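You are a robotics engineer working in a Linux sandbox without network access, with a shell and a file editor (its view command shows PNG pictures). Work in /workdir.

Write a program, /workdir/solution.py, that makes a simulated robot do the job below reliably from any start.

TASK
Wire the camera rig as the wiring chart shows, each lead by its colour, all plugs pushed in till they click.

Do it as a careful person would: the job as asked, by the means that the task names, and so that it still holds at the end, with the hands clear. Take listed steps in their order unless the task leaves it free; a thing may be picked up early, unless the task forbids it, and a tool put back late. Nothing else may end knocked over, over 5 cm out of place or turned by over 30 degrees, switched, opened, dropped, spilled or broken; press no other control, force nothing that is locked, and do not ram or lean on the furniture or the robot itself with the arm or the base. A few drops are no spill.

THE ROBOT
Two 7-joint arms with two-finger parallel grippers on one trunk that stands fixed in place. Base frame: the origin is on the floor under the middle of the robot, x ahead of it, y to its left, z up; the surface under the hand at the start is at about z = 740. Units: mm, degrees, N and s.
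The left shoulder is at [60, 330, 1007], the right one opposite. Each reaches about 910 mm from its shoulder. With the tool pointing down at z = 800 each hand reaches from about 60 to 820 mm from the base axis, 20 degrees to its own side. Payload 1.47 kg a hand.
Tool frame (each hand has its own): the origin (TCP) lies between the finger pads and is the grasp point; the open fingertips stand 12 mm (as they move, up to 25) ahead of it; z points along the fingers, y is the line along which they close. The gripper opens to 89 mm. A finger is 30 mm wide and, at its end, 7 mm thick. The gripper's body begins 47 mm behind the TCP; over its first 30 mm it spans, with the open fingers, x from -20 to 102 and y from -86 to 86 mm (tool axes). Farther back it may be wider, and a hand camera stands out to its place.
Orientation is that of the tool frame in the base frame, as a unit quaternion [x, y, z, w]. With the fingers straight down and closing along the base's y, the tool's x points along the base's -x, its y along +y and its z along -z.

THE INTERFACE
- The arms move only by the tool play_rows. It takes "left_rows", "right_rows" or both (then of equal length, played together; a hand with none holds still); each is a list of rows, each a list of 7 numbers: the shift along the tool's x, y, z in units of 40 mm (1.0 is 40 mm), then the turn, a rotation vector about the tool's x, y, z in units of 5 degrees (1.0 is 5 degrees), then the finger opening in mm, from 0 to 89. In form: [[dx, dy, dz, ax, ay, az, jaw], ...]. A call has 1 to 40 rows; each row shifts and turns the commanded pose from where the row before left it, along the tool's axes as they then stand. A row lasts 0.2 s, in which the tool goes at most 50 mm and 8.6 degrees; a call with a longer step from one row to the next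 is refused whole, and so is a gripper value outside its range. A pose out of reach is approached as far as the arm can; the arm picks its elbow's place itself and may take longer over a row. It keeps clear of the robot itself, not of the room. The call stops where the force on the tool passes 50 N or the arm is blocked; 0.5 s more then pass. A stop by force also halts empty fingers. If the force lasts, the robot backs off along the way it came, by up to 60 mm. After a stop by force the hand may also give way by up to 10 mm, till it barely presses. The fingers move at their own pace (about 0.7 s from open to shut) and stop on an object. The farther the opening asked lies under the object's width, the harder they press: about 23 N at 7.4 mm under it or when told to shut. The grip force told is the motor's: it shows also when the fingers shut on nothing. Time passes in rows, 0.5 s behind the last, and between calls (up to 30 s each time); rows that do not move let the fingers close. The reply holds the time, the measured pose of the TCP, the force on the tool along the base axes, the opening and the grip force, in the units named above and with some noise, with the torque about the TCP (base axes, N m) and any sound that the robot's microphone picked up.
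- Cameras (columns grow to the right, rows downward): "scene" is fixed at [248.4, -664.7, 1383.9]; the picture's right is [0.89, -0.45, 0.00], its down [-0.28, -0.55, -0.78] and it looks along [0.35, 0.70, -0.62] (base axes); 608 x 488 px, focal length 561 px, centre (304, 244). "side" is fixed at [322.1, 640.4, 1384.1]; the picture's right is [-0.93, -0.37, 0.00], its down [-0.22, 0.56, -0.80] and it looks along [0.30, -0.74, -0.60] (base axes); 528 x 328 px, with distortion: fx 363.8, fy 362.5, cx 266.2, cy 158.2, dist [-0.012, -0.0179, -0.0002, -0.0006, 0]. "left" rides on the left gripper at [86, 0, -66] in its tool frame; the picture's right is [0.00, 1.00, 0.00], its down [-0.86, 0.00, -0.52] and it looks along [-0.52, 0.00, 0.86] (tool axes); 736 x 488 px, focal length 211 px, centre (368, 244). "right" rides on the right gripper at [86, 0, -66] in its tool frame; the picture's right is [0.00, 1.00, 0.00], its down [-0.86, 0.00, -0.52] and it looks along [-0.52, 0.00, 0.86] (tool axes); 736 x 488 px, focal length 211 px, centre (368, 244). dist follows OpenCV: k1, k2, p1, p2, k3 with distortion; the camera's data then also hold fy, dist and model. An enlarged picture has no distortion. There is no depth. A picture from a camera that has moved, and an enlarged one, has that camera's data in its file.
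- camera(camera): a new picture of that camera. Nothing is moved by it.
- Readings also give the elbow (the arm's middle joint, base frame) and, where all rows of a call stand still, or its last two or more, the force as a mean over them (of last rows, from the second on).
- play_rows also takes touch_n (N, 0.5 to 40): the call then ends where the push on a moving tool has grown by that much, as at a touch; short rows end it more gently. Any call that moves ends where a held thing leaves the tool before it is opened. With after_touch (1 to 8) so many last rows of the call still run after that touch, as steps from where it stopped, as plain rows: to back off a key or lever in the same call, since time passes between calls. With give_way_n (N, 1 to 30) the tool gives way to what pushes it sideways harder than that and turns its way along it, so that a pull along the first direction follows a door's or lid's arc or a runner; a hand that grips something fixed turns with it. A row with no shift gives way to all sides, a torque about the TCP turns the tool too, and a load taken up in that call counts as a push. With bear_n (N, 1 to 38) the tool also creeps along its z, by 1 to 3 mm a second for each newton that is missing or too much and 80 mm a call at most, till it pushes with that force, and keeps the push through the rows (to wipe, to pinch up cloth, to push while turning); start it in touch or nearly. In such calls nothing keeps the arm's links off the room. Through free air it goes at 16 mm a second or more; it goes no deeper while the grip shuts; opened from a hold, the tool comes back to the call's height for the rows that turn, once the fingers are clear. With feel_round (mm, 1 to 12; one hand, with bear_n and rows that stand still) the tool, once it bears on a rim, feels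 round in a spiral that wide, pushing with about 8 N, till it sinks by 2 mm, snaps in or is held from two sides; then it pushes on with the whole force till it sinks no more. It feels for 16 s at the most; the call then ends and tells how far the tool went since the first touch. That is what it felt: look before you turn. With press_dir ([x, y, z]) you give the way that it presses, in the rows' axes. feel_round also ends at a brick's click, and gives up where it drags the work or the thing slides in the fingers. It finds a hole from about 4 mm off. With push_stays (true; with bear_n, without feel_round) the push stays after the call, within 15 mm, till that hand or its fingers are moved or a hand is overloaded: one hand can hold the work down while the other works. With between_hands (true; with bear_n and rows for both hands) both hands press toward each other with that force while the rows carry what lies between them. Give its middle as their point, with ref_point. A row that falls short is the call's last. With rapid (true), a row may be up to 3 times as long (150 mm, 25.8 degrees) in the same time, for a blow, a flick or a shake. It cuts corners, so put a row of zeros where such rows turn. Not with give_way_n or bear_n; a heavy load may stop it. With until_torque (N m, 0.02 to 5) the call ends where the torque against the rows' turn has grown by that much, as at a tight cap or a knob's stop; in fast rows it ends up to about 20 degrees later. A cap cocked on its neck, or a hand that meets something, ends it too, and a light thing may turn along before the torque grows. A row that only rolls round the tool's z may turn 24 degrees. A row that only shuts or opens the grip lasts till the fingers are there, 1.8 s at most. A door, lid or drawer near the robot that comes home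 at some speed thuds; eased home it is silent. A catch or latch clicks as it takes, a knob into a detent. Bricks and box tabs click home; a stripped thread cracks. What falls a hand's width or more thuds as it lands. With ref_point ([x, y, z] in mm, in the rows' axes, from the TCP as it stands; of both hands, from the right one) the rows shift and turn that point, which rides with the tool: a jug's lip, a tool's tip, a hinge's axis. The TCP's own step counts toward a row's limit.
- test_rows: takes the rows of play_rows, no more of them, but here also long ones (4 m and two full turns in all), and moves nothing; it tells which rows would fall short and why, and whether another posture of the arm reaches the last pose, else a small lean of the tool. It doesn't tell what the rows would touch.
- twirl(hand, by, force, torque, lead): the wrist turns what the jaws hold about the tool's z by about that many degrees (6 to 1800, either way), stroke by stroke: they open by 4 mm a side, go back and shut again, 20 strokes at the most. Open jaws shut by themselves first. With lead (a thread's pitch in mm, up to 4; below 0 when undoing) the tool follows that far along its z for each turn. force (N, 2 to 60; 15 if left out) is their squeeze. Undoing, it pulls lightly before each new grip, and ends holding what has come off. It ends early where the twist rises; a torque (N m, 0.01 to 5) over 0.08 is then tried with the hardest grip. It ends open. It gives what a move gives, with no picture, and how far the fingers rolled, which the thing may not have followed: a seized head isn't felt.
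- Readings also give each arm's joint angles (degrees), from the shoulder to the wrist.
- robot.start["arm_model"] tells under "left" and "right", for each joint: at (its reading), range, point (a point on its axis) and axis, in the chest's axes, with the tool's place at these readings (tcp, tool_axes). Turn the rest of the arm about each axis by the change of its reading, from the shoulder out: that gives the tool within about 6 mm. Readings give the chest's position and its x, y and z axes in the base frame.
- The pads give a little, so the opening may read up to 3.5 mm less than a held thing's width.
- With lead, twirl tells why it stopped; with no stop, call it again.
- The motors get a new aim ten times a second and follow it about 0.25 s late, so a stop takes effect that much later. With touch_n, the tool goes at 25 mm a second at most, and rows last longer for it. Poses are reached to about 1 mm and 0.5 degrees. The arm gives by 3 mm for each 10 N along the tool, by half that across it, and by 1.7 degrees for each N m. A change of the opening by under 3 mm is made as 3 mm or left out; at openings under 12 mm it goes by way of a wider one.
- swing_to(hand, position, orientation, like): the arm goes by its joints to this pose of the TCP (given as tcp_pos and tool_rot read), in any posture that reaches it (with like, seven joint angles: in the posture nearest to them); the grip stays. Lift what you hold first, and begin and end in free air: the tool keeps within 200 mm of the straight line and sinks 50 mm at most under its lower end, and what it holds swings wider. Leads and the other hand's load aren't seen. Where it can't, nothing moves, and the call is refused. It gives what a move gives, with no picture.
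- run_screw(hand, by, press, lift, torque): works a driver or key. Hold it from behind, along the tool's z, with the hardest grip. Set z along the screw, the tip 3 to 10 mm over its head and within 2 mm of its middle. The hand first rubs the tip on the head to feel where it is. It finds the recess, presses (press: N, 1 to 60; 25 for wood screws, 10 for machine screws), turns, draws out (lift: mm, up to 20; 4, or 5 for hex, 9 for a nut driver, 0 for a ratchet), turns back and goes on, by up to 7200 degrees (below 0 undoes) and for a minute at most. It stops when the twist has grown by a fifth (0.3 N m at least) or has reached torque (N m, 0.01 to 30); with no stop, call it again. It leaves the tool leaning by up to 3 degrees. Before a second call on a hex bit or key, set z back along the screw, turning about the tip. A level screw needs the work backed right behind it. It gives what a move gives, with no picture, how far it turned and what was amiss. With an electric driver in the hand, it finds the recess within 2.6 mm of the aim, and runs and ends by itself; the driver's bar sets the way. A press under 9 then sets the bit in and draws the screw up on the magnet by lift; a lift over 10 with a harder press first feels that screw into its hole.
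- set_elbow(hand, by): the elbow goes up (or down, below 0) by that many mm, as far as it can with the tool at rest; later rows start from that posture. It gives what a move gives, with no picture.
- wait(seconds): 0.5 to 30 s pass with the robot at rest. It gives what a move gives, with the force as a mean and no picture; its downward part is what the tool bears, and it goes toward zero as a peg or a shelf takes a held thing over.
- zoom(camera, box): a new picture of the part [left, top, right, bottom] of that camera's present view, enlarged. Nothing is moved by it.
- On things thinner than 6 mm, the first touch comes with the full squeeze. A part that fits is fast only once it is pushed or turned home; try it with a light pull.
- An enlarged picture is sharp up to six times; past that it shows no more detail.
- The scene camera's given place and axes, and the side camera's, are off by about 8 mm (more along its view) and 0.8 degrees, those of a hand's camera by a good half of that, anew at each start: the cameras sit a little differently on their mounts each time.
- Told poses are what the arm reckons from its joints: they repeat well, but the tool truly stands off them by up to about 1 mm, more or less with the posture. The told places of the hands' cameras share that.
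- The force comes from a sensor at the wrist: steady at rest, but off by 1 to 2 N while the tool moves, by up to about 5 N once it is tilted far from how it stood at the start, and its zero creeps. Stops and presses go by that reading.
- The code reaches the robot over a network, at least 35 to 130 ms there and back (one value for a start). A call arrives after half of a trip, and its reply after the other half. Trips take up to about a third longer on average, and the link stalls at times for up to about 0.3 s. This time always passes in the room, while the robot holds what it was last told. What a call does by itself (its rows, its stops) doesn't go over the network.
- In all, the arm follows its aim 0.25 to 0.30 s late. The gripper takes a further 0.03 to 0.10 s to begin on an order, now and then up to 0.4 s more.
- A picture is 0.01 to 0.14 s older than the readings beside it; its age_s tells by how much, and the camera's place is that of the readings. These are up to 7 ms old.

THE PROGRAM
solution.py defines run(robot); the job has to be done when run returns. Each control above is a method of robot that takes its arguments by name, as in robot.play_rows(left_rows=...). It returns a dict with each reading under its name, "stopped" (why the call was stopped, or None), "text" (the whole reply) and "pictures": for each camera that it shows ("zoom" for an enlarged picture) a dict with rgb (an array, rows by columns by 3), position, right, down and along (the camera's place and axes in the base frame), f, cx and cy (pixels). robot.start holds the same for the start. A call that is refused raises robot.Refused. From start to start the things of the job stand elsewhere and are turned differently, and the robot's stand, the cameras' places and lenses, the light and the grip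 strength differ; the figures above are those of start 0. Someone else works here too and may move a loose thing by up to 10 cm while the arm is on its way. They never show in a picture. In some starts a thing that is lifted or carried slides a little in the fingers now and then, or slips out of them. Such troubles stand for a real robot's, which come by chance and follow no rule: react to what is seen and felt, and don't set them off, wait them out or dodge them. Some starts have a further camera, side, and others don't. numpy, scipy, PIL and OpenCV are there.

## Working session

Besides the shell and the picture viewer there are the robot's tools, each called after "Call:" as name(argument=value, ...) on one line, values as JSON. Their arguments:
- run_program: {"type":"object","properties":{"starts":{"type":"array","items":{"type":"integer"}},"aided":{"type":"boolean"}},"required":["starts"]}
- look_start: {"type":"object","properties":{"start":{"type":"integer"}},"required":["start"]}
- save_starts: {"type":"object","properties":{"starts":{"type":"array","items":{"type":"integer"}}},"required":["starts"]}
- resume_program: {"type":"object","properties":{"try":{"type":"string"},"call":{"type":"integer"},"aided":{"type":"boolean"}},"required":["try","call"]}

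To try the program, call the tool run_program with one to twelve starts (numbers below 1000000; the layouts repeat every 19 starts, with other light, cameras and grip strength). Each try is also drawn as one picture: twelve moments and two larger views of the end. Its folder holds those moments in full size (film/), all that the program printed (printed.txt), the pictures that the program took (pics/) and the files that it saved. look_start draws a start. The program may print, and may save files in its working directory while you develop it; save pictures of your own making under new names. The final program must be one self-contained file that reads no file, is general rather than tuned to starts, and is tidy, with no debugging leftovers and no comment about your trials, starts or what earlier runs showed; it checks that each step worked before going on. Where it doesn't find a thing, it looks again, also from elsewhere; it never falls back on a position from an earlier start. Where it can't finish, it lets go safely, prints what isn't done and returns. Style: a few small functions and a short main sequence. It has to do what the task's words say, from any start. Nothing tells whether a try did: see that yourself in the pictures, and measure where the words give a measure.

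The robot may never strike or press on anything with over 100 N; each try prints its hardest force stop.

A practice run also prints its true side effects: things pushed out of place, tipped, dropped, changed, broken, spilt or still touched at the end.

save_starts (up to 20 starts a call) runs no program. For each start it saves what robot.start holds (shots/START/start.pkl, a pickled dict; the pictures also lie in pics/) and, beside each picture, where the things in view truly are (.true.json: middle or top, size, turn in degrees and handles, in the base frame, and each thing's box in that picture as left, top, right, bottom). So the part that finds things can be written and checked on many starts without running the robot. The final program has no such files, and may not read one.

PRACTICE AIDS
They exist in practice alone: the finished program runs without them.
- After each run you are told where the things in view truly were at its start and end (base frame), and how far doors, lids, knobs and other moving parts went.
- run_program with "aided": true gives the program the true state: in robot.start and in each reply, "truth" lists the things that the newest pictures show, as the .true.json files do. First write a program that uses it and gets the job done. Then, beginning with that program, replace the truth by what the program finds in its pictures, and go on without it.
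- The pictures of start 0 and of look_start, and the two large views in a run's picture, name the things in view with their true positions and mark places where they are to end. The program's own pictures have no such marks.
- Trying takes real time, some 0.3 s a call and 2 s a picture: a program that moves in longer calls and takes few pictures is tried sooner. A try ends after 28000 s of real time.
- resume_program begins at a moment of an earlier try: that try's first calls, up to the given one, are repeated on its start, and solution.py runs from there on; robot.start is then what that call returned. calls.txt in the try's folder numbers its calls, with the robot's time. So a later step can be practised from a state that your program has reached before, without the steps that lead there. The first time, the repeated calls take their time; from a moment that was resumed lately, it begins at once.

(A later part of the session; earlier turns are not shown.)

```bash
cd /workdir && wc -l src/*.py && cat src/a_base.py src/b_rig.py
```

```text
  234 src/a_base.py
   98 src/b_rig.py
  170 src/c_plugs.py
  177 src/d_handle.py
  271 src/e_job.py
  950 total
"""Wire the camera rig: find the ports and plugs with the hand cameras, push each plug home.

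A pose is [x, y, z, heading, pitch, roll] in mm and degrees. Its own axes are x ahead, y left
and z up: ahead is a plug's nose, a port's way in, and the side of a hand that bears the camera.
"""
import itertools

import cv2
import numpy as np
from scipy.optimize import least_squares
from scipy.spatial.transform import Rotation

# The wiring chart. Each lead's left port comes first.
WIRING = {
    "yellow": [("CAMERA A", "SYNC"), ("TRIGGER", "OUT 2")],
    "green": [("CAMERA A", "DATA"), ("SWITCH", "LAN 1")],
    "blue": [("SWITCH", "LAN 3"), ("CAMERA B", "DATA")],
    "orange": [("TRIGGER", "OUT 3"), ("CAMERA B", "SYNC")],
}
SQUARE = {"green", "blue", "DATA", "LAN 1", "LAN 2", "LAN 3", "LAN 4"}

# Each device: its place along the rail and its ports' places on it.
DEVICES = {
    "CAMERA A": (280, {"SYNC": 18, "DATA": -18}),
    "TRIGGER": (95, {"OUT 1": 40, "OUT 2": 0, "OUT 3": -40}),
    "SWITCH": (-90, {"LAN 1": 57, "LAN 2": 19, "LAN 3": -19, "LAN 4": -57}),
    "CAMERA B": (-280, {"SYNC": 18, "DATA": -18}),
}
TABLE = 740.0
PORT_HEIGHT = TABLE + 50
DEVICE_TOP = TABLE + 79
TRAVEL_HEIGHT = TABLE + 125
REACH = 712

# Hue (degrees) and least saturation, in log colour ratios against the table top.
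HUES = {"yellow": (-75, 0.6), "orange": (-40, 0.55), "green": (-137, 0.4), "blue": (122, 0.22),
        "red": (-5, 0.7), "teal": (-175, 0.5)}

CAMERA_AT = np.array([86.5, 0.0, 66.3])
CAMERA_AXES = np.array([[0, -1, 0], [-0.856, 0, 0.517], [-0.517, 0, -0.856]]).T
FLIP = np.diag([1.0, -1.0, -1.0])


# ---------------------------------------------------------------- geometry and pictures

def axes(pose):
    return Rotation.from_euler("ZYX", pose[3:], degrees=True).as_matrix()


def to_base(pose, points):
    return np.asarray(points, float) @ axes(pose).T + pose[:3]


def to_local(pose, points):
    return (np.asarray(points, float) - pose[:3]) @ axes(pose)


def shifted(pose, x=0.0, y=0.0, z=0.0):
    """The pose, moved along its own axes."""
    return np.r_[to_base(pose, [x, y, z]), pose[3:]]


def pose_of(place, turn):
    return np.r_[place, Rotation.from_matrix(turn).as_euler("ZYX", degrees=True)]


def chain(pose, local):
    """A pose given in another pose's axes, in the base frame."""
    return pose_of(to_base(pose, local[:3]), axes(pose) @ axes(local))


def inverse(pose):
    return pose_of(to_local(pose, np.zeros(3)), axes(pose).T)


def wrap(angle):
    return (angle + 180) % 360 - 180


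def grid(xs, ys, zs):
    return np.stack(np.meshgrid(xs, ys, zs, indexing="ij"), -1).squeeze()


class View:
    """A hand camera's picture. `mount` is how far the camera sits off its told place."""

    def __init__(self, picture, mount, white):
        self.picture, self.white, self.maps = picture, white, {}
        self.rgb = picture["rgb"].astype(np.float32)
        self.log = cv2.GaussianBlur(np.log(self.rgb + 12), (0, 0), 1.0)
        self.f = picture["f"]
        self.centre = np.array([picture["cx"], picture["cy"]]) - 0.5
        self.set_mount(mount)

    def set_mount(self, mount):
        told = np.array([self.picture[k] for k in ("right", "down", "along")]).T
        self.at = self.picture["position"] + told @ mount[:3]
        self.axes = told @ Rotation.from_rotvec(mount[3:], degrees=True).as_matrix()

    def project(self, points):
        seen = (points - self.at) @ self.axes
        return seen[..., :2] / np.maximum(seen[..., 2:], 1e-3) * self.f + self.centre

    def on_level(self, pixel, z):
        ray = self.axes @ np.r_[(pixel - self.centre) / self.f, 1]
        return self.at + ray * (z - self.at[2]) / ray[2]

    def sample(self, image, points):
        """The image's values at a 2-D array of points in the room."""
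        return cv2.remap(image, self.project(points).astype(np.float32), None, cv2.INTER_LINEAR)

    def colour(self, name):
        """How surely each pixel has that colour, from 0 to 1. "any" is any but the table's."""
        if name not in self.maps:
            rgb = cv2.GaussianBlur(self.rgb, (0, 0), 0.6 if name in HUES else 1.5)
            red, green, blue = cv2.split(np.log((rgb + 4) / (self.white + 4)).astype(np.float32))
            hue, least = HUES.get(name, (None, 0.12))
            sure = np.clip(2.5 * np.hypot(red - green, blue - green) / least - 2, 0, 1)
            if hue is not None:
                off = np.abs(wrap(np.degrees(np.arctan2(blue - green, red - green)) - hue))
                sure *= np.clip((22 - off) / 8, 0, 1)
            self.maps[name] = sure
        return self.maps[name]

    def others(self, name):
        """How surely each pixel shows a lead of another colour."""
        return sum(self.colour(other) for other in WIRING if other != name)

    def area(self, image, pose, xs, ys):
        """The area (mm²) that a colour's image covers in a patch of a pose's own x-y plane."""
        return self.sample(image, to_base(pose, grid(np.arange(*xs) + 0.5, np.arange(*ys) + 0.5, [0]))).sum()

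    def blank(self, points):
        """Paint over a convex solid, so that it isn't found."""
        cv2.fillConvexPoly(self.rgb, cv2.convexHull(self.project(points).astype(np.int32)), self.white.tolist())
        self.maps = {}


# ---------------------------------------------------------------- hands

class Hand:
    def __init__(self, robot, name):
        self.robot, self.name = robot, name
        self.side = 1 if name == "left" else -1
        self.shoulder = np.array([60.0, 330.0 * self.side])
        self.mount = np.zeros(6)
        self.white = np.median(robot.start["pictures"][name]["rgb"][100:280, 220:520], (0, 1))
        self.jaw = 89.0
        self.read(robot.start)

    def read(self, reply):
        """Take in a reply. The heading runs on past 180 degrees, as the wrist's last joint does."""
        get = lambda key: reply[f"{self.name}_{key}"]
        self.pose = pose_of(get("tcp_pos"), Rotation.from_quat(get("tool_rot")).as_matrix() @ FLIP)
        rough = self.bearing(self.pose) + self.side * get("joint angles")[6]
        self.skew = wrap(self.pose[3] - rough)
        self.pose[3] = rough + self.skew
        self.force, self.width = np.array(get("ft_force")), get("gripper_width")
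        self.clicked = any(sound in str(reply.get("heard")) for sound in ("snap", "click"))
        self.stopped = bool(reply["stopped"])

    def bearing(self, pose):
        x, y = pose[:2] - self.shoulder
        return np.degrees(np.arctan2(y, x))

    def reaches(self, pose, spare=0.0):
        return 250 < np.linalg.norm(pose[:2] - self.shoulder) < REACH - spare

    def unwound(self, pose, limit=170):
        """The same pose, its heading brought within the wrist's range."""
        middle = self.bearing(pose) + self.skew
        return np.r_[pose[:3], middle + np.clip(wrap(pose[3] - middle), -limit, limit), pose[4:]]

    def grip(self, jaw):
        self.jaw = jaw
        self.play([[0] * 6] * 3)

    def play(self, rows, **options):
        rows = [[float(v) for v in row] + [float(self.jaw)] for row in rows]
        self.read(self.robot.play_rows(**{self.name + "_rows": rows}, **options))

    def move(self, goal, step=40.0, **options):
        """Go straight to a pose, by `step` mm a row. False if stopped or short of it."""
        start, goal = self.pose, np.asarray(goal, float)
        way = goal - start
        count = int(max(np.linalg.norm(way[:3]) / step, np.abs(way[3:]).sum() / 8)) + 1
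        turns = [axes(start + way * i / count) @ FLIP for i in range(count + 1)]
        rows = [np.r_[a.T @ way[:3] / count / 40, Rotation.from_matrix(a.T @ b).as_rotvec(degrees=True) / 5]
                for a, b in zip(turns, turns[1:])]
        for first in range(0, count, 40):
            self.play(rows[first:first + 40], **options)
            if self.stopped:
                return False
        return np.abs(self.pose - goal).max() < 6

    def settle(self, goal, within=0.6):
        """Work off what the joints' friction leaves of a move."""
        for _ in range(4):
            if np.abs(goal - self.pose).max() <= within:
                return
            self.move(self.pose + 0.75 * (goal - self.pose))

    def travel(self, goal, **options):
        """Go to a pose by way of the free air over the rig and the cables."""
        goal = np.asarray(goal, float)
        over = goal.copy()
        over[2] = max(goal[2], TRAVEL_HEIGHT)
        if self.pose[2] < TRAVEL_HEIGHT - 15:
            self.move(np.r_[self.pose[:2], TRAVEL_HEIGHT, self.pose[3:]], **options)
        arrived = self.move(over, **options)
        return arrived and (over[2] == goal[2] or self.move(goal, **options))

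    def park(self):
        place = np.array([330, 450 * self.side, TABLE + 260, -45 * self.side, 0, 0])
        if np.linalg.norm(self.pose[:3] - place[:3]) > 30:
            self.travel(place)

    def camera_pose(self, at, heading, pitch=0.0):
        """The hand's pose that puts its camera at a point."""
        return shifted(np.r_[at, heading, pitch, 0], *-CAMERA_AT)

    def look(self, at=None, zoom=1.0):
        self.play([[0] * 6])
        if at is None:
            picture = self.robot.camera(camera=self.name)["pictures"][self.name]
            return View(picture, self.mount, self.white)
        lens = self.robot.start["pictures"][self.name]
        size = np.array(lens["rgb"].shape[1::-1], float)
        seen = (to_local(self.pose, at) - CAMERA_AT) @ CAMERA_AXES - self.mount[:3]
        half = size / 2 / zoom
        middle = np.clip(seen[:2] / seen[2] * lens["f"] + size / 2, half, size - half)
        box = [float(v) for v in np.r_[middle - half, middle + half]]
        return View(self.robot.zoom(camera=self.name, box=box)["pictures"]["zoom"], self.mount, self.white)



# ---------------------------------------------------------------- finding the ports

def sight_rig(view):
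    """The rig's rough pose, from its red and its teal camera. None if they don't show."""
    blobs = []
    for name in ("red", "teal"):
        _, _, stats, middles = cv2.connectedComponentsWithStats((view.colour(name) > 0.5).astype(np.uint8))
        blobs.append([(area, view.on_level(middle, PORT_HEIGHT + 3))
                      for area, middle in zip(stats[1:, 4], middles[1:]) if area > 100])
    span = DEVICES["CAMERA A"][0] - DEVICES["CAMERA B"][0]
    pairs = [(a * b, red, teal) for (a, red), (b, teal) in itertools.product(*blobs)
             if abs(np.linalg.norm(red - teal) - span) < 45 and (red - teal)[1] > 0.7 * span]
    if not pairs:
        return None
    _, red, teal = max(pairs, key=lambda pair: pair[0])
    x, y, _ = red - teal
    return shifted(np.r_[(red + teal)[:2] / 2, PORT_HEIGHT, np.degrees(np.arctan2(-x, y)), 0, 0], -28)


def port_pattern(square, face, white, pixel):
    """How a port looks from the front: a dark hole in a light rim."""
    z, y = np.abs(np.mgrid[-8:8.01:pixel, -10:10.01:pixel])
    outside = np.maximum(y - 6.5, z - 4.5) if square else np.hypot(y, z) - 2.2
    hole, rim = (np.clip((edge - outside) / 0.6 + 0.5, 0, 1)[..., None] for edge in (0, 0.75))
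    return (face * (1 - rim) + 0.7 * white * (rim - hole) + 0.22 * white * hole).astype(np.float32)


def match_ports(view, ports, pose, reach, pixel=0.25):
    """Each port's score and pixel, sought within `reach` mm on a device's face at that pose."""
    ys, zs = np.arange(reach + 10, -reach - 10.01, -pixel), np.arange(reach + 8, -reach - 8.01, -pixel)
    detail = lambda image: image - cv2.GaussianBlur(image, (0, 0), 1.5 / pixel)
    maps, slack, matches = [], np.ones((21, 21)), {}
    for label, along in ports.items():
        patch = view.sample(view.rgb, to_base(pose, grid([0], along + ys, zs).transpose(1, 0, 2)))
        pattern = port_pattern(label in SQUARE, np.median(patch[np.abs(zs) < 12], (0, 1)), view.white, pixel)
        maps.append(cv2.matchTemplate(detail(patch), detail(pattern), cv2.TM_CCOEFF_NORMED))
    together = sum(cv2.dilate(np.maximum(scores, 0) ** 2, slack) for scores in maps)
    near = cv2.dilate((together == together.max()).astype(np.uint8), slack)
    for (label, along), scores in zip(ports.items(), np.array(maps) * near):
        if scores.max() > 0.55:
            weight = np.maximum(scores - 0.85 * scores.max(), 0)
            row, column = (np.indices(scores.shape) * weight).sum((1, 2)) / weight.sum()
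            place = to_base(pose, [0, along + reach - column * pixel, reach - row * pixel])
            matches[label] = scores.max(), view.project(place)
    return matches


def sight_ports(view, name, pose, reach):
    """The pixels at which a device's ports show, if it stands within about `reach` mm of that pose."""
    sight = np.r_[pose[:3] - view.at, 0, 0, 0] / np.linalg.norm(pose[:3] - view.at)
    tries = [match_ports(view, DEVICES[name][1], pose + depth * sight, reach)
             for depth in np.linspace(-1.3, 1.3, 7) * reach]
    best = max(tries, key=lambda matches: sum(score for score, _ in matches.values()))
    return {label: pixel for label, (_, pixel) in best.items()}


def adjust(hand, rig, names, sightings):
    """Fit the devices' poses and the camera's place on its mount to all sightings of ports."""
    rough = np.array([shifted(rig, 0, DEVICES[name][0]) for name in names])

    def poses(x):
        return {name: pose + np.r_[offset, x[6], 0, 0] for name, pose, offset in zip(names, rough, x[7:].reshape(-1, 3))}

    def misses(x):
        devices, offsets = poses(x), x[7:].reshape(-1, 3)
        terms = [x[:3] / 5, x[3:6] / 0.5, x[6:7] / 2, offsets[:, :2].ravel() / 15, offsets[:, 2] / 1.5]
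        for view, name, found in sightings:
            view.set_mount(x[:6])
            terms += [view.project(to_base(devices[name], [0, DEVICES[name][1][label], 0])) - pixel
                      for label, pixel in found.items()]
        return np.concatenate(terms)

    fit = least_squares(misses, np.zeros(7 + 3 * len(names)), loss="soft_l1", f_scale=1.5)
    hand.mount = fit.x[:6]
    return poses(fit.x)


def survey(hand, rig, names):
    """The poses of these devices, from several sides. This also calibrates the hand's camera."""
    devices, sightings = adjust(hand, rig, names, []), []
    for name in names:
        good = 0
        for turn, pitch in [(12, 38), (15, 0), (55, 20), (35, 12), (0, 20), (35, 35), (62, 25), (25, 45)]:
            aim = np.r_[devices[name][:3], rig[3] - hand.side * (180 - turn), pitch, 0]
            hand.travel(shifted(aim, *(-CAMERA_AT - 180 * CAMERA_AXES[:, 2])))
            view = hand.look(aim[:3], zoom=3)
            found = sight_ports(view, name, devices[name], 20)
            if len(found) > 1:
                sightings.append((view, name, found))
                devices = adjust(hand, rig, names, sightings)
                good += 1
            if good == 3:
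                break
    sightings = [(view, name, sight_ports(view, name, devices[name], 4)) for view, name, _ in sightings]
    seen = [name for _, name, found in sightings if found]
    return {name: pose for name, pose in adjust(hand, rig, names, sightings).items() if seen.count(name) > 1}
```

```bash
cd /workdir && cat src/c_plugs.py
```

```text
# ---------------------------------------------------------------- finding the plugs
# A plug's own origin is the middle of its body's front face.

def block(xs, ys, zs):
    return grid(xs, ys, zs).reshape(-1, 3).astype(float)


def rod(*sections):
    """Points round a part whose sections are circles: (x, radius)."""
    turn = np.radians(np.arange(0, 360, 15))
    return np.array([[x, r * np.cos(a), r * np.sin(a)] for x, r in sections for a in turn])


def bar(*sections):
    """The corners of a part whose sections are rectangles: (x, half width, half height)."""
    return np.vstack([block([x], [-y, y], [-z, z]) for x, y, z in sections])


BOOT = rod((-38, 2.8), (-27, 4.4))
BODY = {False: rod((-27.9, 5.85), (-27.45, 6.3), (-0.45, 6.3), (0, 5.85)),
        True: bar((-28, 5.85, 4.85), (-26.6, 7.25, 4.85), (-26.6, 5.85, 6.25),
                  (-1.4, 7.25, 4.85), (-1.4, 5.85, 6.25), (0, 5.85, 4.85))}
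NOSE = {False: rod((0, 1.8), (11.5, 1.8), (13, 1.2)), True: bar((0, 6, 3.5), (10, 6, 3.5), (13, 5.2, 2.5))}
LATCH = block([-15, -0.9], [-2.6, 2.6], [6.1, 7.2])
LYING_HEIGHT = TABLE + 6.3


def sight_plugs(view, colour, low, high, pixel):
    """Rough poses of what looks like a lying plug of that colour in a rectangle, with scores, best first."""
    rim = int(36 / pixel)
    xs, ys = (np.arange(a - rim * pixel, b + rim * pixel, pixel) for a, b in zip(low, high))
    own, others = (view.sample(image, grid(xs, ys, [LYING_HEIGHT])) for image in (view.colour(colour), view.others(colour)))
    disc = cv2.getStructuringElement(cv2.MORPH_ELLIPSE, (int(12 / pixel) | 1,) * 2)
    plan = np.maximum(own, 0.6 * np.minimum(others, cv2.dilate(own, disc)))
    headings, around, scores = np.arange(-180, 180, 10), np.arange(-rim, rim + 1) * pixel, []
    weigh = lambda *parts: cv2.filter2D(plan, -1, sum(weight * part / part.sum() for weight, part in parts))
    latch = 0.4 * (colour in SQUARE)
    for heading in headings:
        x, y, _ = np.moveaxis(to_local(np.array([0, 0, 0, heading, 0, 0]), grid(around, around, [0])), -1, 0)
        body, tail, nose, off = np.abs(x) < 12, (x > -34) & (x < -17), (x > 16) & (x < 28), np.abs(y)
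        both = lambda side, half: np.minimum(*(weigh((1.0, body & (np.abs(y - s) < half))) for s in (-side, side)))
        scores.append(both(4.6, 1.8) - 0.45 * both(12.5, 2.5) + 0.3 * latch + weigh(
            (-0.3, body & (off > 10) & (off < 15)), (0.4, tail & (off < 2)), (-0.2, tail & (off > 6) & (off < 9)),
            (-0.9, nose & (off < 5.5)), (-latch, body & (x > 0) & (off < 2.5))))
    scores = np.array(scores)[:, rim:-rim, rim:-rim]
    best, which, found = scores.max(0), scores.argmax(0), []
    while best.max() > 0.6 and len(found) < 4:
        i, j = np.unravel_index(best.argmax(), best.shape)
        middle = np.array([xs[rim + i], ys[rim + j], LYING_HEIGHT, headings[which[i, j]], 0, 0])
        found.append((best[i, j], shifted(middle, 14)))
        x, y, _ = np.moveaxis(to_local(middle, grid(xs[rim:-rim], ys[rim:-rim], [0])), -1, 0)
        best[(np.abs(x + 5) < 30) & (np.abs(y) < 11)] = 0
    return found


def tail_up(plug, pitch):
    """A lying plug's pose, tipped about its middle so that it rests on its front."""
    tipped = shifted(shifted(plug, -13) + [0, 0, 0, 0, pitch, 0], 13)
    tipped[2] = max(LYING_HEIGHT, TABLE + 1.5 + 13 * np.sin(np.radians(pitch)))
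    return tipped


def plug_parts(view, pose, square):
    """The convex parts that a plug shows to a camera, the hindmost first."""
    eye = to_local(pose, view.at)
    parts = [BOOT, BODY[square], NOSE[square]][::1 if eye[0] > 0 else -1] + [LATCH] * int(square and eye[2] > 0)
    return [to_base(pose, part) for part in parts]


def outlines(view, parts, covers, spacing):
    """Points along the visible outlines of convex parts, and the outlines' normals in the picture."""
    labels, places, normals = np.zeros(view.rgb.shape[:2], np.uint8), [], []
    for label, part in enumerate(parts + covers, 1):
        cv2.fillConvexPoly(labels, cv2.convexHull(view.project(part).round().astype(np.int32)), label)
    for label, part in enumerate(parts, 1):
        ring = cv2.convexHull(view.project(part).astype(np.float32), returnPoints=False).ravel()
        ring = part[np.r_[ring, ring[0]]]
        sides = np.diff(view.project(ring), axis=0)
        lengths = np.linalg.norm(sides, axis=1)
        ends = np.r_[0, np.cumsum(lengths)]
        at = np.linspace(0, ends[-1], int(ends[-1] / spacing) + 3)[1:-1]
        place = np.array([np.interp(at, ends, column) for column in ring.T]).T
        normal = (sides[:, ::-1] * [1, -1] / lengths[:, None])[np.searchsorted(ends, at) - 1]
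        inside = (view.project(place) - 1.5 * normal).astype(np.float32)
        shows = cv2.remap(labels, inside[None], None, cv2.INTER_NEAREST)[0] == label
        places.append(place)
        normals.append(normal * shows[:, None])
    return np.vstack(places), np.vstack(normals)


def find_edges(view, pose, square, covers, reach):
    """For points on a plug's outlines: how far off the picture's edge is (mm), its strength, and how the pose moves them."""
    scale = view.f / np.linalg.norm(view.at - pose[:3])
    places, normals = outlines(view, plug_parts(view, pose, square), covers, 0.7 * scale)
    pixels, across = view.project(places), np.linspace(-2 * reach, 2 * reach, 41)
    lines = (pixels[:, None] + normals[:, None] * across[:, None] * scale).astype(np.float32)
    profiles = cv2.remap(view.log, lines, None, cv2.INTER_LINEAR, borderMode=cv2.BORDER_REPLICATE)
    change = np.linalg.norm(np.gradient(profiles, across * scale, axis=1), axis=2)
    best = (change * np.exp(-0.5 * (across / reach) ** 2)).argmax(1)
    change *= np.abs(across - across[best, None]) < 2.5 / scale
    peak = np.maximum(change - 0.6 * change.max(1, keepdims=True), 1e-9)
    nudged = [view.project(to_base(pose + 0.01 * step, to_local(pose, places))) for step in np.eye(6)]
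    slopes = ((nudged - pixels) * normals).sum(2).T / scale / 0.01
    return np.c_[peak @ across / peak.sum(1), np.minimum(change.max(1) / 0.04, 1), slopes][normals.any(1)]


def snap_to_edges(views, square, pose, leeway, covers):
    """The share of a plug's outlines that lie on edges in the views, and the pose near a given one at which they do."""
    start, hold = pose, 1 / np.r_[leeway, 25 if square else 0.01]
    for reach in (2.5, 1.5, 1.5, 1, 0.7, 0.5, 0.4):
        edges = np.vstack([find_edges(view, pose, square, covers, reach) for view in views])
        offsets, strengths, slopes, step = edges[:, 0], edges[:, 1], edges[:, 2:], np.zeros(6)
        for _ in range(5):
            weights = strengths / np.hypot(1, (offsets - slopes @ step) * 3 / reach)
            step = np.linalg.lstsq(np.r_[slopes * weights[:, None], np.diag(hold)],
                                   np.r_[offsets * weights, (start - pose) * hold], rcond=None)[0]
        pose = pose + step
    return np.sum((np.abs(offsets) < 0.3) & (strengths > 0.5)) / max(len(edges), 1), pose


def fit_plug(views, colour, guess, leeway, covers=()):
    """The best fit of a plug of that colour near a guess: (share of its outlines found, pose).

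    `leeway` tells how far each number may stray from the guess; `covers` are solids in front of the plug.
    """
    nudges = np.diag([3, 1.3, 0.2 * leeway[2], 5, 0.4 * leeway[4], 0])
    starts = [chain(chain(shifted(guess, -13), nudge), np.r_[13, np.zeros(5)]) for nudge in np.r_[nudges, -nudges[:5]]]
    fits = [snap_to_edges(views, colour in SQUARE, start, leeway, list(covers)) for start in starts]
    share, pose = max(fits, key=lambda fit: fit[0])
    return share * all(view.area(view.colour(colour), pose, (-26, -2), (-5, 5)) > 60 for view in views), pose


def shows_latch(view, colour, plug):
    """Whether a square plug has its light latch where that pose has it."""
    return view.area(1 - view.colour(colour), shifted(plug, z=7), (-14, -2), (-2, 2)) > 10


def sight_in_port(view, colour, port):
    """The pose, in a port's axes, of the plug of that colour that sticks in it; None if there is none."""
    device = to_base(port, block([0.5, 40], [-30, 30], [-20, 29]))
    guesses = [shifted(port, -gap) for gap in (0, 5, 10)]
    fits = [fit_plug([view], colour, guess, [10, 10, 0.3, 20, 0.5], [device]) for guess in guesses]
    share, plug = max(fits, key=lambda fit: fit[0])
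    return chain(inverse(port), plug) if share > 0.55 else None


def lead_spots(view, colour, plug):
    """Poses along a lead, every 12 mm from the plug's nose backward, as far as the cable can be followed."""
    spots = [shifted(plug, x) for x in range(4, -45, -12)]
    spot = shifted(np.r_[plug[:2], TABLE + 3, plug[3], 0, 0], -44)
    turns = np.outer(np.arange(-16, 17, 2), [0, 0, 0, 1, 0, 0])
    for count in range(20 if plug[4] < 15 else 0):
        cover = np.array([view.area(view.colour(colour), spot + turn, (-18, 0), (-2, 2)) for turn in turns])
        if cover.max() < 22:
            break
        spot = shifted(spot + np.average(turns, 0, np.maximum(cover - 0.9 * cover.max(), 0)), -6)
        spots += [spot] * (count % 2)
    return spots


def crowding(view, colour, spot, half_width):
    """Areas (mm²) at a spot of a lead: of other leads over it, and of cables and of plugs where the fingers would go."""
    points = to_base(spot, grid(np.arange(-25.5, 26), np.arange(-29.5, 30), [0]))
    others, anything = view.sample(view.others(colour), points), view.sample(view.colour("any"), points)
    bulk = cv2.morphologyEx(anything, cv2.MORPH_OPEN, cv2.getStructuringElement(cv2.MORPH_ELLIPSE, (9, 9)))
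    off = np.abs(np.arange(-29.5, 30)) - half_width
    area = lambda image, low, high: image[10:-10, (off > low) & (off < high)].sum()
    return area(others, -half_width, -2), area(others, -2, 2) + area(anything, 2, 12), area(bulk, 4, 11)
```

```bash
cd /workdir && cat src/d_handle.py src/e_job.py; cat dev/hooks.py
```

```text
# ---------------------------------------------------------------- handling a plug

OPEN = 22
GRIP_BACK = 19
SHALLOW = 4.8  # Fingertips this high over the table pass over a cable.
FINGERTIPS = block([-15, 15], [-18, 18], [-25])
CARRY_HEIGHT = TABLE + 96
SEARCH = [(0, 0), (0, 2), (0, -2), (2, 0), (-2, 0), (0, 4), (0, -4)]


def gripper_outline():
    """Points on the slightly opened gripper, in the hand's own axes."""
    heights = np.arange(-25, 62, 2.5)
    widths = np.interp(heights, [-25, -17, 20, 45, 62], [18, 26, 31, 63, 63])
    fingers = [block([-15, 0, 15], np.linspace(-w, w, 9), [z]) for z, w in zip(heights, widths)]
    body = block(np.linspace(-20, 102, 16), np.linspace(-52, 52, 9), [47, 55, 62])
    return np.vstack(fingers + [body, block([-20, 0, 20], [-55, 55], np.arange(70, 200, 10))])


GRIPPER = gripper_outline()


def collides(pose, rig, seated=(), margin=3.0):
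    """Whether the gripper at this pose would touch the rig or a plug in its port."""
    points = to_base(pose, GRIPPER)
    x, y, _ = to_local(rig, points).T
    hit = (x > -margin) & (np.abs(y) < 325) & (points[:, 2] < DEVICE_TOP + 3) | (x > -5) & (points[:, 2] < TABLE + 14)
    for port in seated:
        x, y, z = to_local(port, points).T
        hit |= (x > -55) & (np.abs(y) < 10) & (np.abs(z) < 10)
    return hit.any()


def over_table(pose):
    """How high the fingertips are over the table."""
    return to_base(pose, FINGERTIPS)[:, 2].min() - TABLE


def grasp_pose(spot, rig, seated, lean):
    """The hand's pose that takes a spot of a lead deeply and clear of the rig, rolled nearest to `lean`; or None."""
    tilts = itertools.product(range(0, -25, -4), [lean, *range(-33, 34, 3)])
    for pitch, roll in sorted(tilts, key=lambda tilt: abs(tilt[1] - lean) + 0.6 * abs(tilt[0])):
        pose = shifted(np.r_[spot[:4], pitch, roll], z=19)
        pose = shifted(pose, z=-min(over_table(pose), 9) / axes(pose)[2, 2])
        if not collides(pose, rig, seated):
            return pose
    return None


def take(hand, pose, spare=0.0):
    """Close the fingers at a pose. If it is on the table, feel for that and keep `spare` mm above it."""
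    above = lambda: -to_local(hand.pose, pose[:3])[2]
    if not (hand.travel(shifted(pose, z=88)) and hand.move(shifted(pose, z=25))):
        return False
    hand.settle(shifted(pose, z=25), within=0.8)
    hand.move(shifted(pose, z=7), step=4, touch_n=6)
    if above() > 22:
        return False
    if over_table(pose) > max(spare, 0.5):
        hand.move(pose, step=1.5, touch_n=5)
    else:
        for _ in range(2):
            hand.move(shifted(pose, z=-7), step=1, touch_n=4.5)
            note('touch', above(), hand.force)
            if over_table(hand.pose) < 2.5:
                break
        else:
            spare = 0
        # A tilted hand's lower finger lifts as it closes, so the hand may sink by as much.
        hand.move(shifted(hand.pose, z=spare or 0.5 - 5 * abs(np.sin(np.radians(pose[5])))))
    if above() > 7:
        return False
    hand.grip(0)
    note('grip', above(), hand.force, hand.width)
    return hand.width > 2


def let_go(hand):
    """Open the fingers and rise. A cable that is drawn taut round them gets slack, so that it falls off."""
    hand.grip(max(hand.jaw, OPEN))
    for rise in (20, 40, 40):
        if hand.pose[2] < TRAVEL_HEIGHT:
            hand.move(shifted(hand.pose, z=rise), touch_n=7)
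        pull = np.linalg.norm(hand.force[:2])
        if pull > 2.2:
            note('ease', hand.force, hand.pose)
            hand.move(hand.pose + np.r_[30 * hand.force[:2] / pull, 0, 0, 0, 0], touch_n=7)


def carry(hand, goal, height=CARRY_HEIGHT):
    """Lift what the hand holds and bring it over a pose. False if the lead snags or slips out."""
    width, start = hand.width, hand.pose
    for pose in (shifted(start, z=height - start[2]), np.r_[goal[:2], height, goal[3:]]):
        if not hand.move(pose, touch_n=9) or hand.width < max(width - 4, 2):
            note('carry failed', hand.stopped, hand.width, width, hand.force)
            return False
    return True


def lay_down(hand):
    """Lower what the hand holds till it touches the table, and let go."""
    if hand.jaw == 0 and hand.width > 2:
        hand.move(hand.pose - [0, 0, over_table(hand.pose) - 1.5, 0, 0, 0], step=3, touch_n=5)
    let_go(hand)


def check_held(hand, colour, held):
    """The plug's pose in the hand as the camera shows it; None if it isn't seen there."""
    view = hand.look(to_base(hand.pose, held[:3]), zoom=4)
    fingers = [to_base(hand.pose, block([-15, 15], [side * (hand.width / 2 - 1.2), side * 15], [-25, 10])) for side in (-1, 1)]
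    plug = chain(hand.pose, held)
    for _ in range(3):
        share, plug = fit_plug([view], colour, plug, [15, 10, 15, 15, 30], fingers)
        if share > 0.9:
            break
    seen = chain(inverse(hand.pose), plug) * [1, 0, 1, 0, 1, colour in SQUARE] - [0, 0, 0, 0, 0.4, 0]
    note('in hand', seen, share)
    if share < 0.78 or colour in SQUARE and not shows_latch(view, colour, plug):
        return None
    if np.all(np.abs(seen - held)[[0, 2, 4]] < [2.5, 2.5, 3]):
        seen[:3] = (seen + held)[:3] / 2
    return seen


def along_port(hand, port, distance):
    """The hand's pose, moved that far toward a port."""
    return np.r_[hand.pose[:3] + axes(port)[:, 0] * distance, hand.pose[3:]]


def press(hand, port):
    """Push the held plug on into its port. True if it clicks."""
    for force in (20, 30):
        goal = along_port(hand, port, 24)
        hand.move(goal, step=1.2, touch_n=force)
        note('push', force, hand.clicked, to_local(port, hand.pose[:3]), hand.force)
        clicked = hand.clicked
        if not hand.stopped:  # The arm has given way; take its aim back to where it stands.
            hand.move(2 * hand.pose - goal)
        if clicked or hand.width < 8:
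            break
    return clicked


def push_home(hand, port, held):
    """Feel the held plug's nose into the port and push till it clicks. Draws it back if it doesn't."""
    seat = hand.unwound(chain(port, inverse(held)))
    at = lambda x, y=0.0, z=0.0: np.r_[seat[:3] + axes(port) @ [x, y, z], seat[3:]]
    depth = lambda: to_local(port, to_base(hand.pose, held[:3]))[0]
    if not hand.move(at(-22), step=5, touch_n=9):
        return False
    width = hand.width
    for y, z in SEARCH:
        hand.move(at(-18, y, z))
        hand.settle(at(-18, y, z))
        hand.move(at(6, y, z), step=1.5, touch_n=10)
        note('in?', y, z, hand.pose - at(0), hand.force)
        if hand.clicked or depth() > -10.5 and press(hand, port):
            return True
        if depth() > -8 or abs(hand.width - width) > 0.35:
            break
    hand.move(along_port(hand, port, -24 - depth()), step=5)
    return False


def insert(hand, colour, held, port):
    """Bring the held plug to its port, see how it sits in the fingers, and plug it in."""
    for _ in range(3):
        if not carry(hand, hand.unwound(chain(shifted(port, -26), inverse(held)))):
            return False
        held = check_held(hand, colour, held)
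        if held is None or abs(held[5]) > 24 or abs(held[4]) > 35 or collides(chain(port, inverse(held)), port, margin=0.5):
            return False
        if push_home(hand, port, held):
            return True
    return False


# ---------------------------------------------------------------- the job

# How far from the rig a lead waits for its turn, clear of the loops of those wired before it.
WAITING = dict(zip(WIRING, (0, 180, 300, 300)))


class Job:
    def __init__(self, robot):
        self.hands = [Hand(robot, "left"), Hand(robot, "right")]
        self.rig = None
        self.ports = {}
        self.done = {}  # The depth at which each plugged port's plug was seen.
        self.tries = dict.fromkeys(WIRING, 0)
        self.misses = dict.fromkeys(WIRING, 0)

    def nearest_hand(self, pose):
        return min(self.hands, key=lambda hand: np.linalg.norm(pose[:2] - hand.shoulder))

    def use(self, hand):
        """That hand, with the other one out of its way."""
        self.hands[hand is self.hands[0]].park()
        hand.jaw = OPEN
        return hand

    def open_ports(self, colour):
        return [key for key in WIRING[colour] if key in self.ports and key not in self.done]

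    def seated(self):
        return [self.ports[key] for key in self.done]

    def grasp(self, hand, spot, lean=0):
        pose = grasp_pose(spot, self.rig, self.seated(), lean)
        return hand.unwound(pose) if pose is not None and hand.reaches(pose) else None

    def find_ports(self):
        for x, hand in itertools.product((380, 300), self.hands):
            self.use(hand).travel(hand.camera_pose([x, 60 * hand.side, TABLE + 340], -180 * hand.side, 22))
            self.rig = sight_rig(hand.look())
            if self.rig is not None:
                break
        else:
            return
        along = lambda name, label: DEVICES[name][0] + DEVICES[name][1][label]
        for hand in self.hands:
            keys = [key for key in sum(WIRING.values(), []) if self.nearest_hand(shifted(self.rig, 0, along(*key))) is hand]
            devices = survey(self.use(hand), self.rig, [name for name in DEVICES if name in dict(keys)])
            note(hand.name, hand.mount, devices)
            self.ports.update({(name, label): shifted(devices[name], 0, DEVICES[name][1][label])
                               for name, label in keys if name in devices})
        if self.ports:
            self.rig = np.mean([shifted(pose, 0, -along(*key)) for key, pose in self.ports.items()], 0)

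    def overview(self, hand, colour):
        """A picture of the table from above, with the seated plugs painted over. It moves on while a lead makes no headway."""
        first = self.rig[0] - max(WAITING[colour] + 50, 180), 20, 1.4
        x, y, zoom = [first, (480, 170, 1.2), (540, -70, 1.0), (350, 80, 1.0)][self.tries[colour] // 2 % 4]
        self.use(hand).travel(hand.camera_pose([x, y * hand.side, TABLE + 330], 0, -28))
        view = hand.look([self.rig[0] - 180, y * hand.side, TABLE], zoom)
        for port in self.seated():
            view.blank(to_base(port, block([-50, 3], [-10, 10], [-9, 9])))
        return view

    def loose_plugs(self, table, colour):
        return sight_plugs(table, colour, (250, -560), (self.rig[0] - 3, 560), 1.5)

    def candidates(self, table, colour):
        """Rough poses of a lead's loose plugs, in the order to try them, each with the port that leaves no twist."""
        found = self.loose_plugs(table, colour)
        note('overview', colour, found)
        keys, plugs = self.open_ports(colour), [pose for _, pose in found]
        pairs = [(plug, min(keys, key=lambda key: abs(self.ports[key][1] - plug[1]))) for plug in plugs]
        if len(keys) > 1 and len(found) > 1 and found[1][0] > 0.7 * found[0][0]:
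            far, near = sorted(plugs[:2], key=lambda plug: -plug[0])
            pairs[:2] = zip([far, near], keys if to_local(near, far[:3])[1] > 0 else keys[::-1])
        return pairs

    def inspect(self, hand, colour, rough):
        """A picture from straight above a plug, and its pose; None if it isn't there."""
        middle = shifted(rough, -13)[:3]
        above = hand.camera_pose(middle + [0, 0, 178], hand.unwound(rough, 150)[3])
        if not hand.reaches(above, 10):
            above = hand.camera_pose(middle + [0, 0, 178], hand.bearing(rough))
        self.use(hand).travel(hand.unwound(above))
        view = hand.look(shifted(rough, -45)[:3], zoom=1.8)
        for _, flat in sight_plugs(view, colour, middle[:2] - 20, middle[:2] + 20, 0.8)[:1]:
            fits = [fit_plug([view], colour, tail_up(flat, pitch), [10, 10, 2, 20, 12]) for pitch in (0, 25, 50)]
            share, plug = max(fits, key=lambda fit: fit[0] - abs(fit[1][4]) / 500)
            note('inspect', plug, share, [f[0] for f in fits])
            if share > max((0.66 if colour in SQUARE else 0.6) - 0.05 * self.tries[colour], 0.45):
                return view, plug
        return view, None

    def body_grasp(self, hand, plug):
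        """The hand's pose that takes a plug so that it can be plugged in, or None."""
        pose = self.grasp(hand, shifted(plug, -GRIP_BACK - max(plug[4], 0) / 6))
        return pose if pose is not None and abs(pose[5]) < 25 and pose[4] > -13 else None

    def pick(self, hand, colour, view, plug, spare):
        """Take the plug by its body, after a second look. Gives its pose in the hand, or None."""
        hand.travel(shifted(self.body_grasp(hand, plug), z=88))
        second = hand.look(shifted(plug, -13)[:3], zoom=3)
        share, plug = fit_plug([view, second], colour, plug, [10, 10, 10, 20, 30])
        note('pick', plug, share, hand.pose[4:], spare)
        if abs(plug[4]) < 6 and shifted(plug, -13)[2] < LYING_HEIGHT + 4:
            plug = np.r_[plug[:2], LYING_HEIGHT, plug[3], 0, 0]
        grasp = self.body_grasp(hand, plug)
        if share < 0.45 or grasp is None:
            return None
        if take(hand, grasp, spare) and 11.5 < hand.width < (17.3 if colour in SQUARE else 14.3):
            held = chain(inverse(hand.pose), plug) * [1, 0, 1, 0, 1, 0]
            note('held', held)
            return held
        let_go(hand)
        return None

    def bare_place(self, table, colour, plug, hands, clear=95):
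        """The way from a plug to the nearest bare place that is so far clear of the rig and in these hands' reach."""
        xs, ys = np.arange(280, self.rig[0], 2.0), np.arange(-450, 450, 2.0)
        bare = table.sample(1 - table.colour("any"), grid(xs, ys, [TABLE + 3])) > 0.5
        room = 2 * cv2.distanceTransform(bare.astype(np.uint8), cv2.DIST_L2, 3)[::4, ::4].ravel()
        places, body = block(xs[::4], ys[::4], [LYING_HEIGHT]), shifted(plug, -GRIP_BACK)
        crossed = table.sample(table.others(colour), np.linspace(body[:3], places, 60, axis=1))[:, 15:].max(1)
        cost = np.linalg.norm(places - body[:3], axis=1) + 6 * np.maximum(38 - room, 0) + 40 * crossed
        cost += 1e4 * (to_local(self.rig, places)[:, 0] > -clear)
        tethers = [(hand.shoulder, REACH - 40) for hand in hands]
        tethers += [(self.ports[key][:2], 440) for key in WIRING[colour] if key in self.done]
        for anchor, length in tethers:
            cost += 1e4 * (np.linalg.norm(places[:, :2] - anchor, axis=1) > length)
        return np.r_[places[cost.argmin(), :2] - body[:2], 0, 0, 0, 0]

    def shift_lead(self, hand, colour, view, plug, way, tip):
        """Take a lead where the fingers have most room, and lift its plug that way or draw it back by its cable.

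        With `tip` (1 or -1) the plug is also rolled over by a quarter turn.
        """
        spots, holds = lead_spots(view, colour, plug), []
        crowds = np.array([crowding(view, colour, spot, 7 if i < 4 else 4) for i, spot in enumerate(spots)])
        for i in range(4 if tip else 0, len(spots)):
            back = shifted(spots[i], -75) - [min(max(plug[0] - self.rig[0] + 60, 0), 30), 0, 0, 0, 0, 0]
            grasp = self.grasp(hand, spots[i], -24 * tip)
            release = self.grasp(hand, spots[i] + way if i < 6 or tip else back, 40 * tip)
            if grasp is not None and release is not None:
                spare = SHALLOW * (i < 5 and crowds[i, 1] > 15 and not tip)
                cost = crowds[i] @ [4, 0.3 if spare else 1, 3] + crowds[i:i + 6, 0].max() + 8 * i
                holds.append((cost + 3 * abs(grasp[5] + 24 * tip) - 2 * grasp[4], i, grasp, spare, release))
        if holds:
            best = sorted(holds)[:3]
            _, i, grasp, spare, release = best[self.tries[colour] // 3 % len(best)]
            note('pull free', [(h[1], int(h[0])) for h in holds], i, grasp, spare, release - grasp, tip)
            hand.jaw = OPEN if i < 4 else 15
            if take(hand, grasp, spare):
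                carry(hand, np.r_[release[:3], grasp[3], release[4:]], TABLE + 75)
            lay_down(hand)

    def plug_in(self, hand, colour, held, key, aside):
        """Plug in what the hand holds; failing that, lay it down at `aside`."""
        port = self.ports[key]
        if hand.reaches(shifted(port, -10)) and insert(hand, colour, held, port):
            note('DONE', key)
            self.done[key] = None
            let_go(hand)
            return
        note('aside', aside)
        if hand.width > 2:
            carry(hand, aside)
        lay_down(hand)

    def step(self, colour):
        """Plug in one end of a lead, or bring it to where it can be taken better."""
        table = self.overview(self.nearest_hand(self.ports[self.open_ports(colour)[0]]), colour)
        for rough, key in self.candidates(table, colour):
            owner = self.nearest_hand(self.ports[key])
            hand = owner if owner.reaches(shifted(rough, -GRIP_BACK), 8) else self.nearest_hand(rough)
            note('==', colour, key, rough, hand.name)
            view, plug = self.inspect(hand, colour, rough)
            if plug is not None:
                break
        else:
            return
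        over, beside, bulk = crowding(view, colour, shifted(plug, -GRIP_BACK), 7)
        tip = 0
        if colour in SQUARE and not shows_latch(view, colour, plug):
            tip = np.sign(plug[5]) if abs(plug[5]) > 8 else (-1) ** (self.tries[colour] // 4)
        note('crowding', over, beside, bulk, not tip)
        way = self.bare_place(table, colour, plug, [hand, owner], 160 if tip else 95)
        if tip or over > 10 or bulk > 70 or self.misses[colour] > 1 or self.body_grasp(hand, plug) is None:
            self.misses[colour] = 0
            return self.shift_lead(hand, colour, view, plug, way, tip)
        held = self.pick(hand, colour, view, plug, SHALLOW * (beside > 15))
        self.misses[colour] = self.misses[colour] + 1 if held is None else 0
        if held is not None:
            self.plug_in(hand, colour, held, key, hand.pose * [1, 1, 1, 1, 0, 0] + way)
            if hand is owner or key in self.done:
                self.check_port(colour, key)

    def lay_back(self, colour):
        """Lay a lead's plugs down where they are to wait, the hindmost first."""
        hand = self.hands[0]
        for _ in range(3):
            table = self.overview(hand, colour)
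            plugs = [shifted(plug, -GRIP_BACK) for score, plug in self.loose_plugs(table, colour)[:2] if score > 0.8]
            plugs = [plug for plug in plugs if to_local(self.rig, plug[:3])[0] > 25 - WAITING[colour]]
            note('overview', colour, plugs)
            if not plugs:
                return
            rough = shifted(min(plugs, key=lambda plug: plug[0]), GRIP_BACK)
            hand = self.nearest_hand(rough)
            note('==', colour.upper(), None, rough, hand.name)
            view, plug = self.inspect(hand, colour, rough)
            if plug is not None:
                way = self.bare_place(table, colour, plug, [hand], WAITING[colour] + 55 * (len(plugs) - 1))
                self.shift_lead(hand, colour, view, plug, way, 0)

    def wire(self, colour):
        for _ in range(8):
            left = len(self.open_ports(colour))
            if left:
                self.step(colour)
                self.tries[colour] = 0 if len(self.open_ports(colour)) < left else self.tries[colour] + 1

    def check_port(self, colour, key):
        """Look whether a port holds its plug. One that stands out or askew is pushed home, or else plugged in anew."""
        port = self.ports[key]
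        hand = self.use(self.nearest_hand(port))
        for attempt in range(3):
            hand.travel(hand.camera_pose(shifted(port, -5, 0, 160)[:3], port[3]))
            plug = sight_in_port(hand.look(shifted(port, -20)[:3], zoom=3), colour, port)
            note('check', key, plug)
            plugged, depth = key in self.done or attempt, self.done.pop(key, None)
            if plugged and plug is not None and plug[0] > (-2 if depth is None else depth - 1) and abs(plug[3]) < 4:
                self.done[key] = plug[0] if depth is None else depth
                return
            if plug is None or attempt == 2:
                return
            if take(hand, hand.unwound(shifted(port, plug[0] - GRIP_BACK, -plug[3] / 5, 19))) and hand.width > 11:
                if not press(hand, port) and attempt:
                    hand.move(along_port(hand, port, -24), step=5)
                    self.plug_in(hand, colour, np.r_[GRIP_BACK, 0, -19, 0, 0, 0], key, hand.unwound(shifted(port, -150)))
            let_go(hand)

    def check_ports(self):
        leads = {key: colour for colour, keys in WIRING.items() for key in keys}
        for key in sorted(self.ports, key=lambda key: self.ports[key][1]):
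            self.check_port(leads[key], key)

    def missing(self):
        return [(colour, key) for colour, keys in WIRING.items() for key in keys if key not in self.done]


def run(robot):
    job = Job(robot)
    try:
        job.find_ports()
        for colour in list(WIRING)[:0:-1] if job.ports else []:
            job.lay_back(colour)
        for _ in range(3):
            for colour in WIRING:
                job.wire(colour)
            job.check_ports()
            if not job.missing():
                break
    except robot.Refused as refusal:
        print(f"The robot refused a move: {refusal}")
    for hand in job.hands:
        if hand.jaw == 0:
            lay_down(hand)
        hand.park()
    for colour, key in job.missing():
        print(f"Not done: the {colour} lead is not in {' '.join(key)}.")

# ---- development hooks
import pickle as _pk, time as _tm
np.set_printoptions(precision=1, suppress=True, linewidth=220)
_n = [0]
def _log(*a):
    with open('log.txt', 'a') as f: print(*a, file=f)
_look = Hand.look
def _dlook(self, *a, **k):
    v = _look(self, *a, **k); _n[0] += 1; v.tag = _n[0]
    with open(f'v{_n[0]:03d}.pkl', 'wb') as f:
        _pk.dump({'picture': {k: x for k, x in v.picture.items() if k != 'rgb'}, 'png': cv2.imencode('.png', v.picture['rgb'])[1], 'mount': self.mount, 'white': self.white, 'pose': self.pose, 'hand': self.name, 'width': self.width, 'args': (a, k), 'truth': _truth[0]}, f)
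    near = ''
    if a and _truth[0]:
        t = min([t for t in _truth[0] if 'plug' in t['name']] or [None], key=lambda t: t and np.linalg.norm(np.array(t['centre']) - a[0]))
        if t and np.linalg.norm(np.array(t['centre']) - a[0]) < 40: near = f"{t['name']} {t['centre']} hd {wrap(t.get('yaw', 0) + 90)} tilt {t.get('tilt')} local {to_local(self.pose, t['centre'])}"
    _log(f'  [v{_n[0]:03d}] {self.name} call {_calls[0]}', near)
    return v
Hand.look = _dlook
_truth = [None]; _calls = [0]
class _Spy:
    def __init__(s, r): s._r = r; s.start = r.start; s.Refused = r.Refused
    def __getattr__(s, k):
        def call(**kw):
            rep = getattr(s._r, k)(**kw); _calls[0] += 1
            if 'truth' in rep and rep.get('pictures'): _truth[0] = rep['truth']
            if k == 'play_rows' and (rep['stopped'] and kw.get('touch_n') != 4.5 or rep.get('heard')):
                h = 'left' if 'left_rows' in kw else 'right'
                _log(f"    call {_calls[0]} t={rep['t']} {h} {rep[h+'_tcp_pos']} F={rep[h+'_ft_force']} heard={rep.get('heard')} stop={str(rep['stopped'])[30:130]}")
            return rep
        return call
_move = Hand.move
def _dmove(self, goal, *a, **k):
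    ok = _move(self, goal, *a, **k)
    if not ok and not self.stopped: _log(f'    call {_calls[0]} SHORT', self.name, np.asarray(goal), self.pose - goal, self.force)
    return ok
Hand.move = _dmove
def note(*a):
    def f(x):
        if isinstance(x, (float, np.floating)): return f'{x:.2f}'
        if isinstance(x, (list, tuple)): return '(' + ', '.join(f(y) for y in x) + ')'
        return str(x)
    _log(f'c{_calls[0]}', *[f(x) for x in a])
_run = run
def run(robot):
    return _run(_Spy(robot))
```

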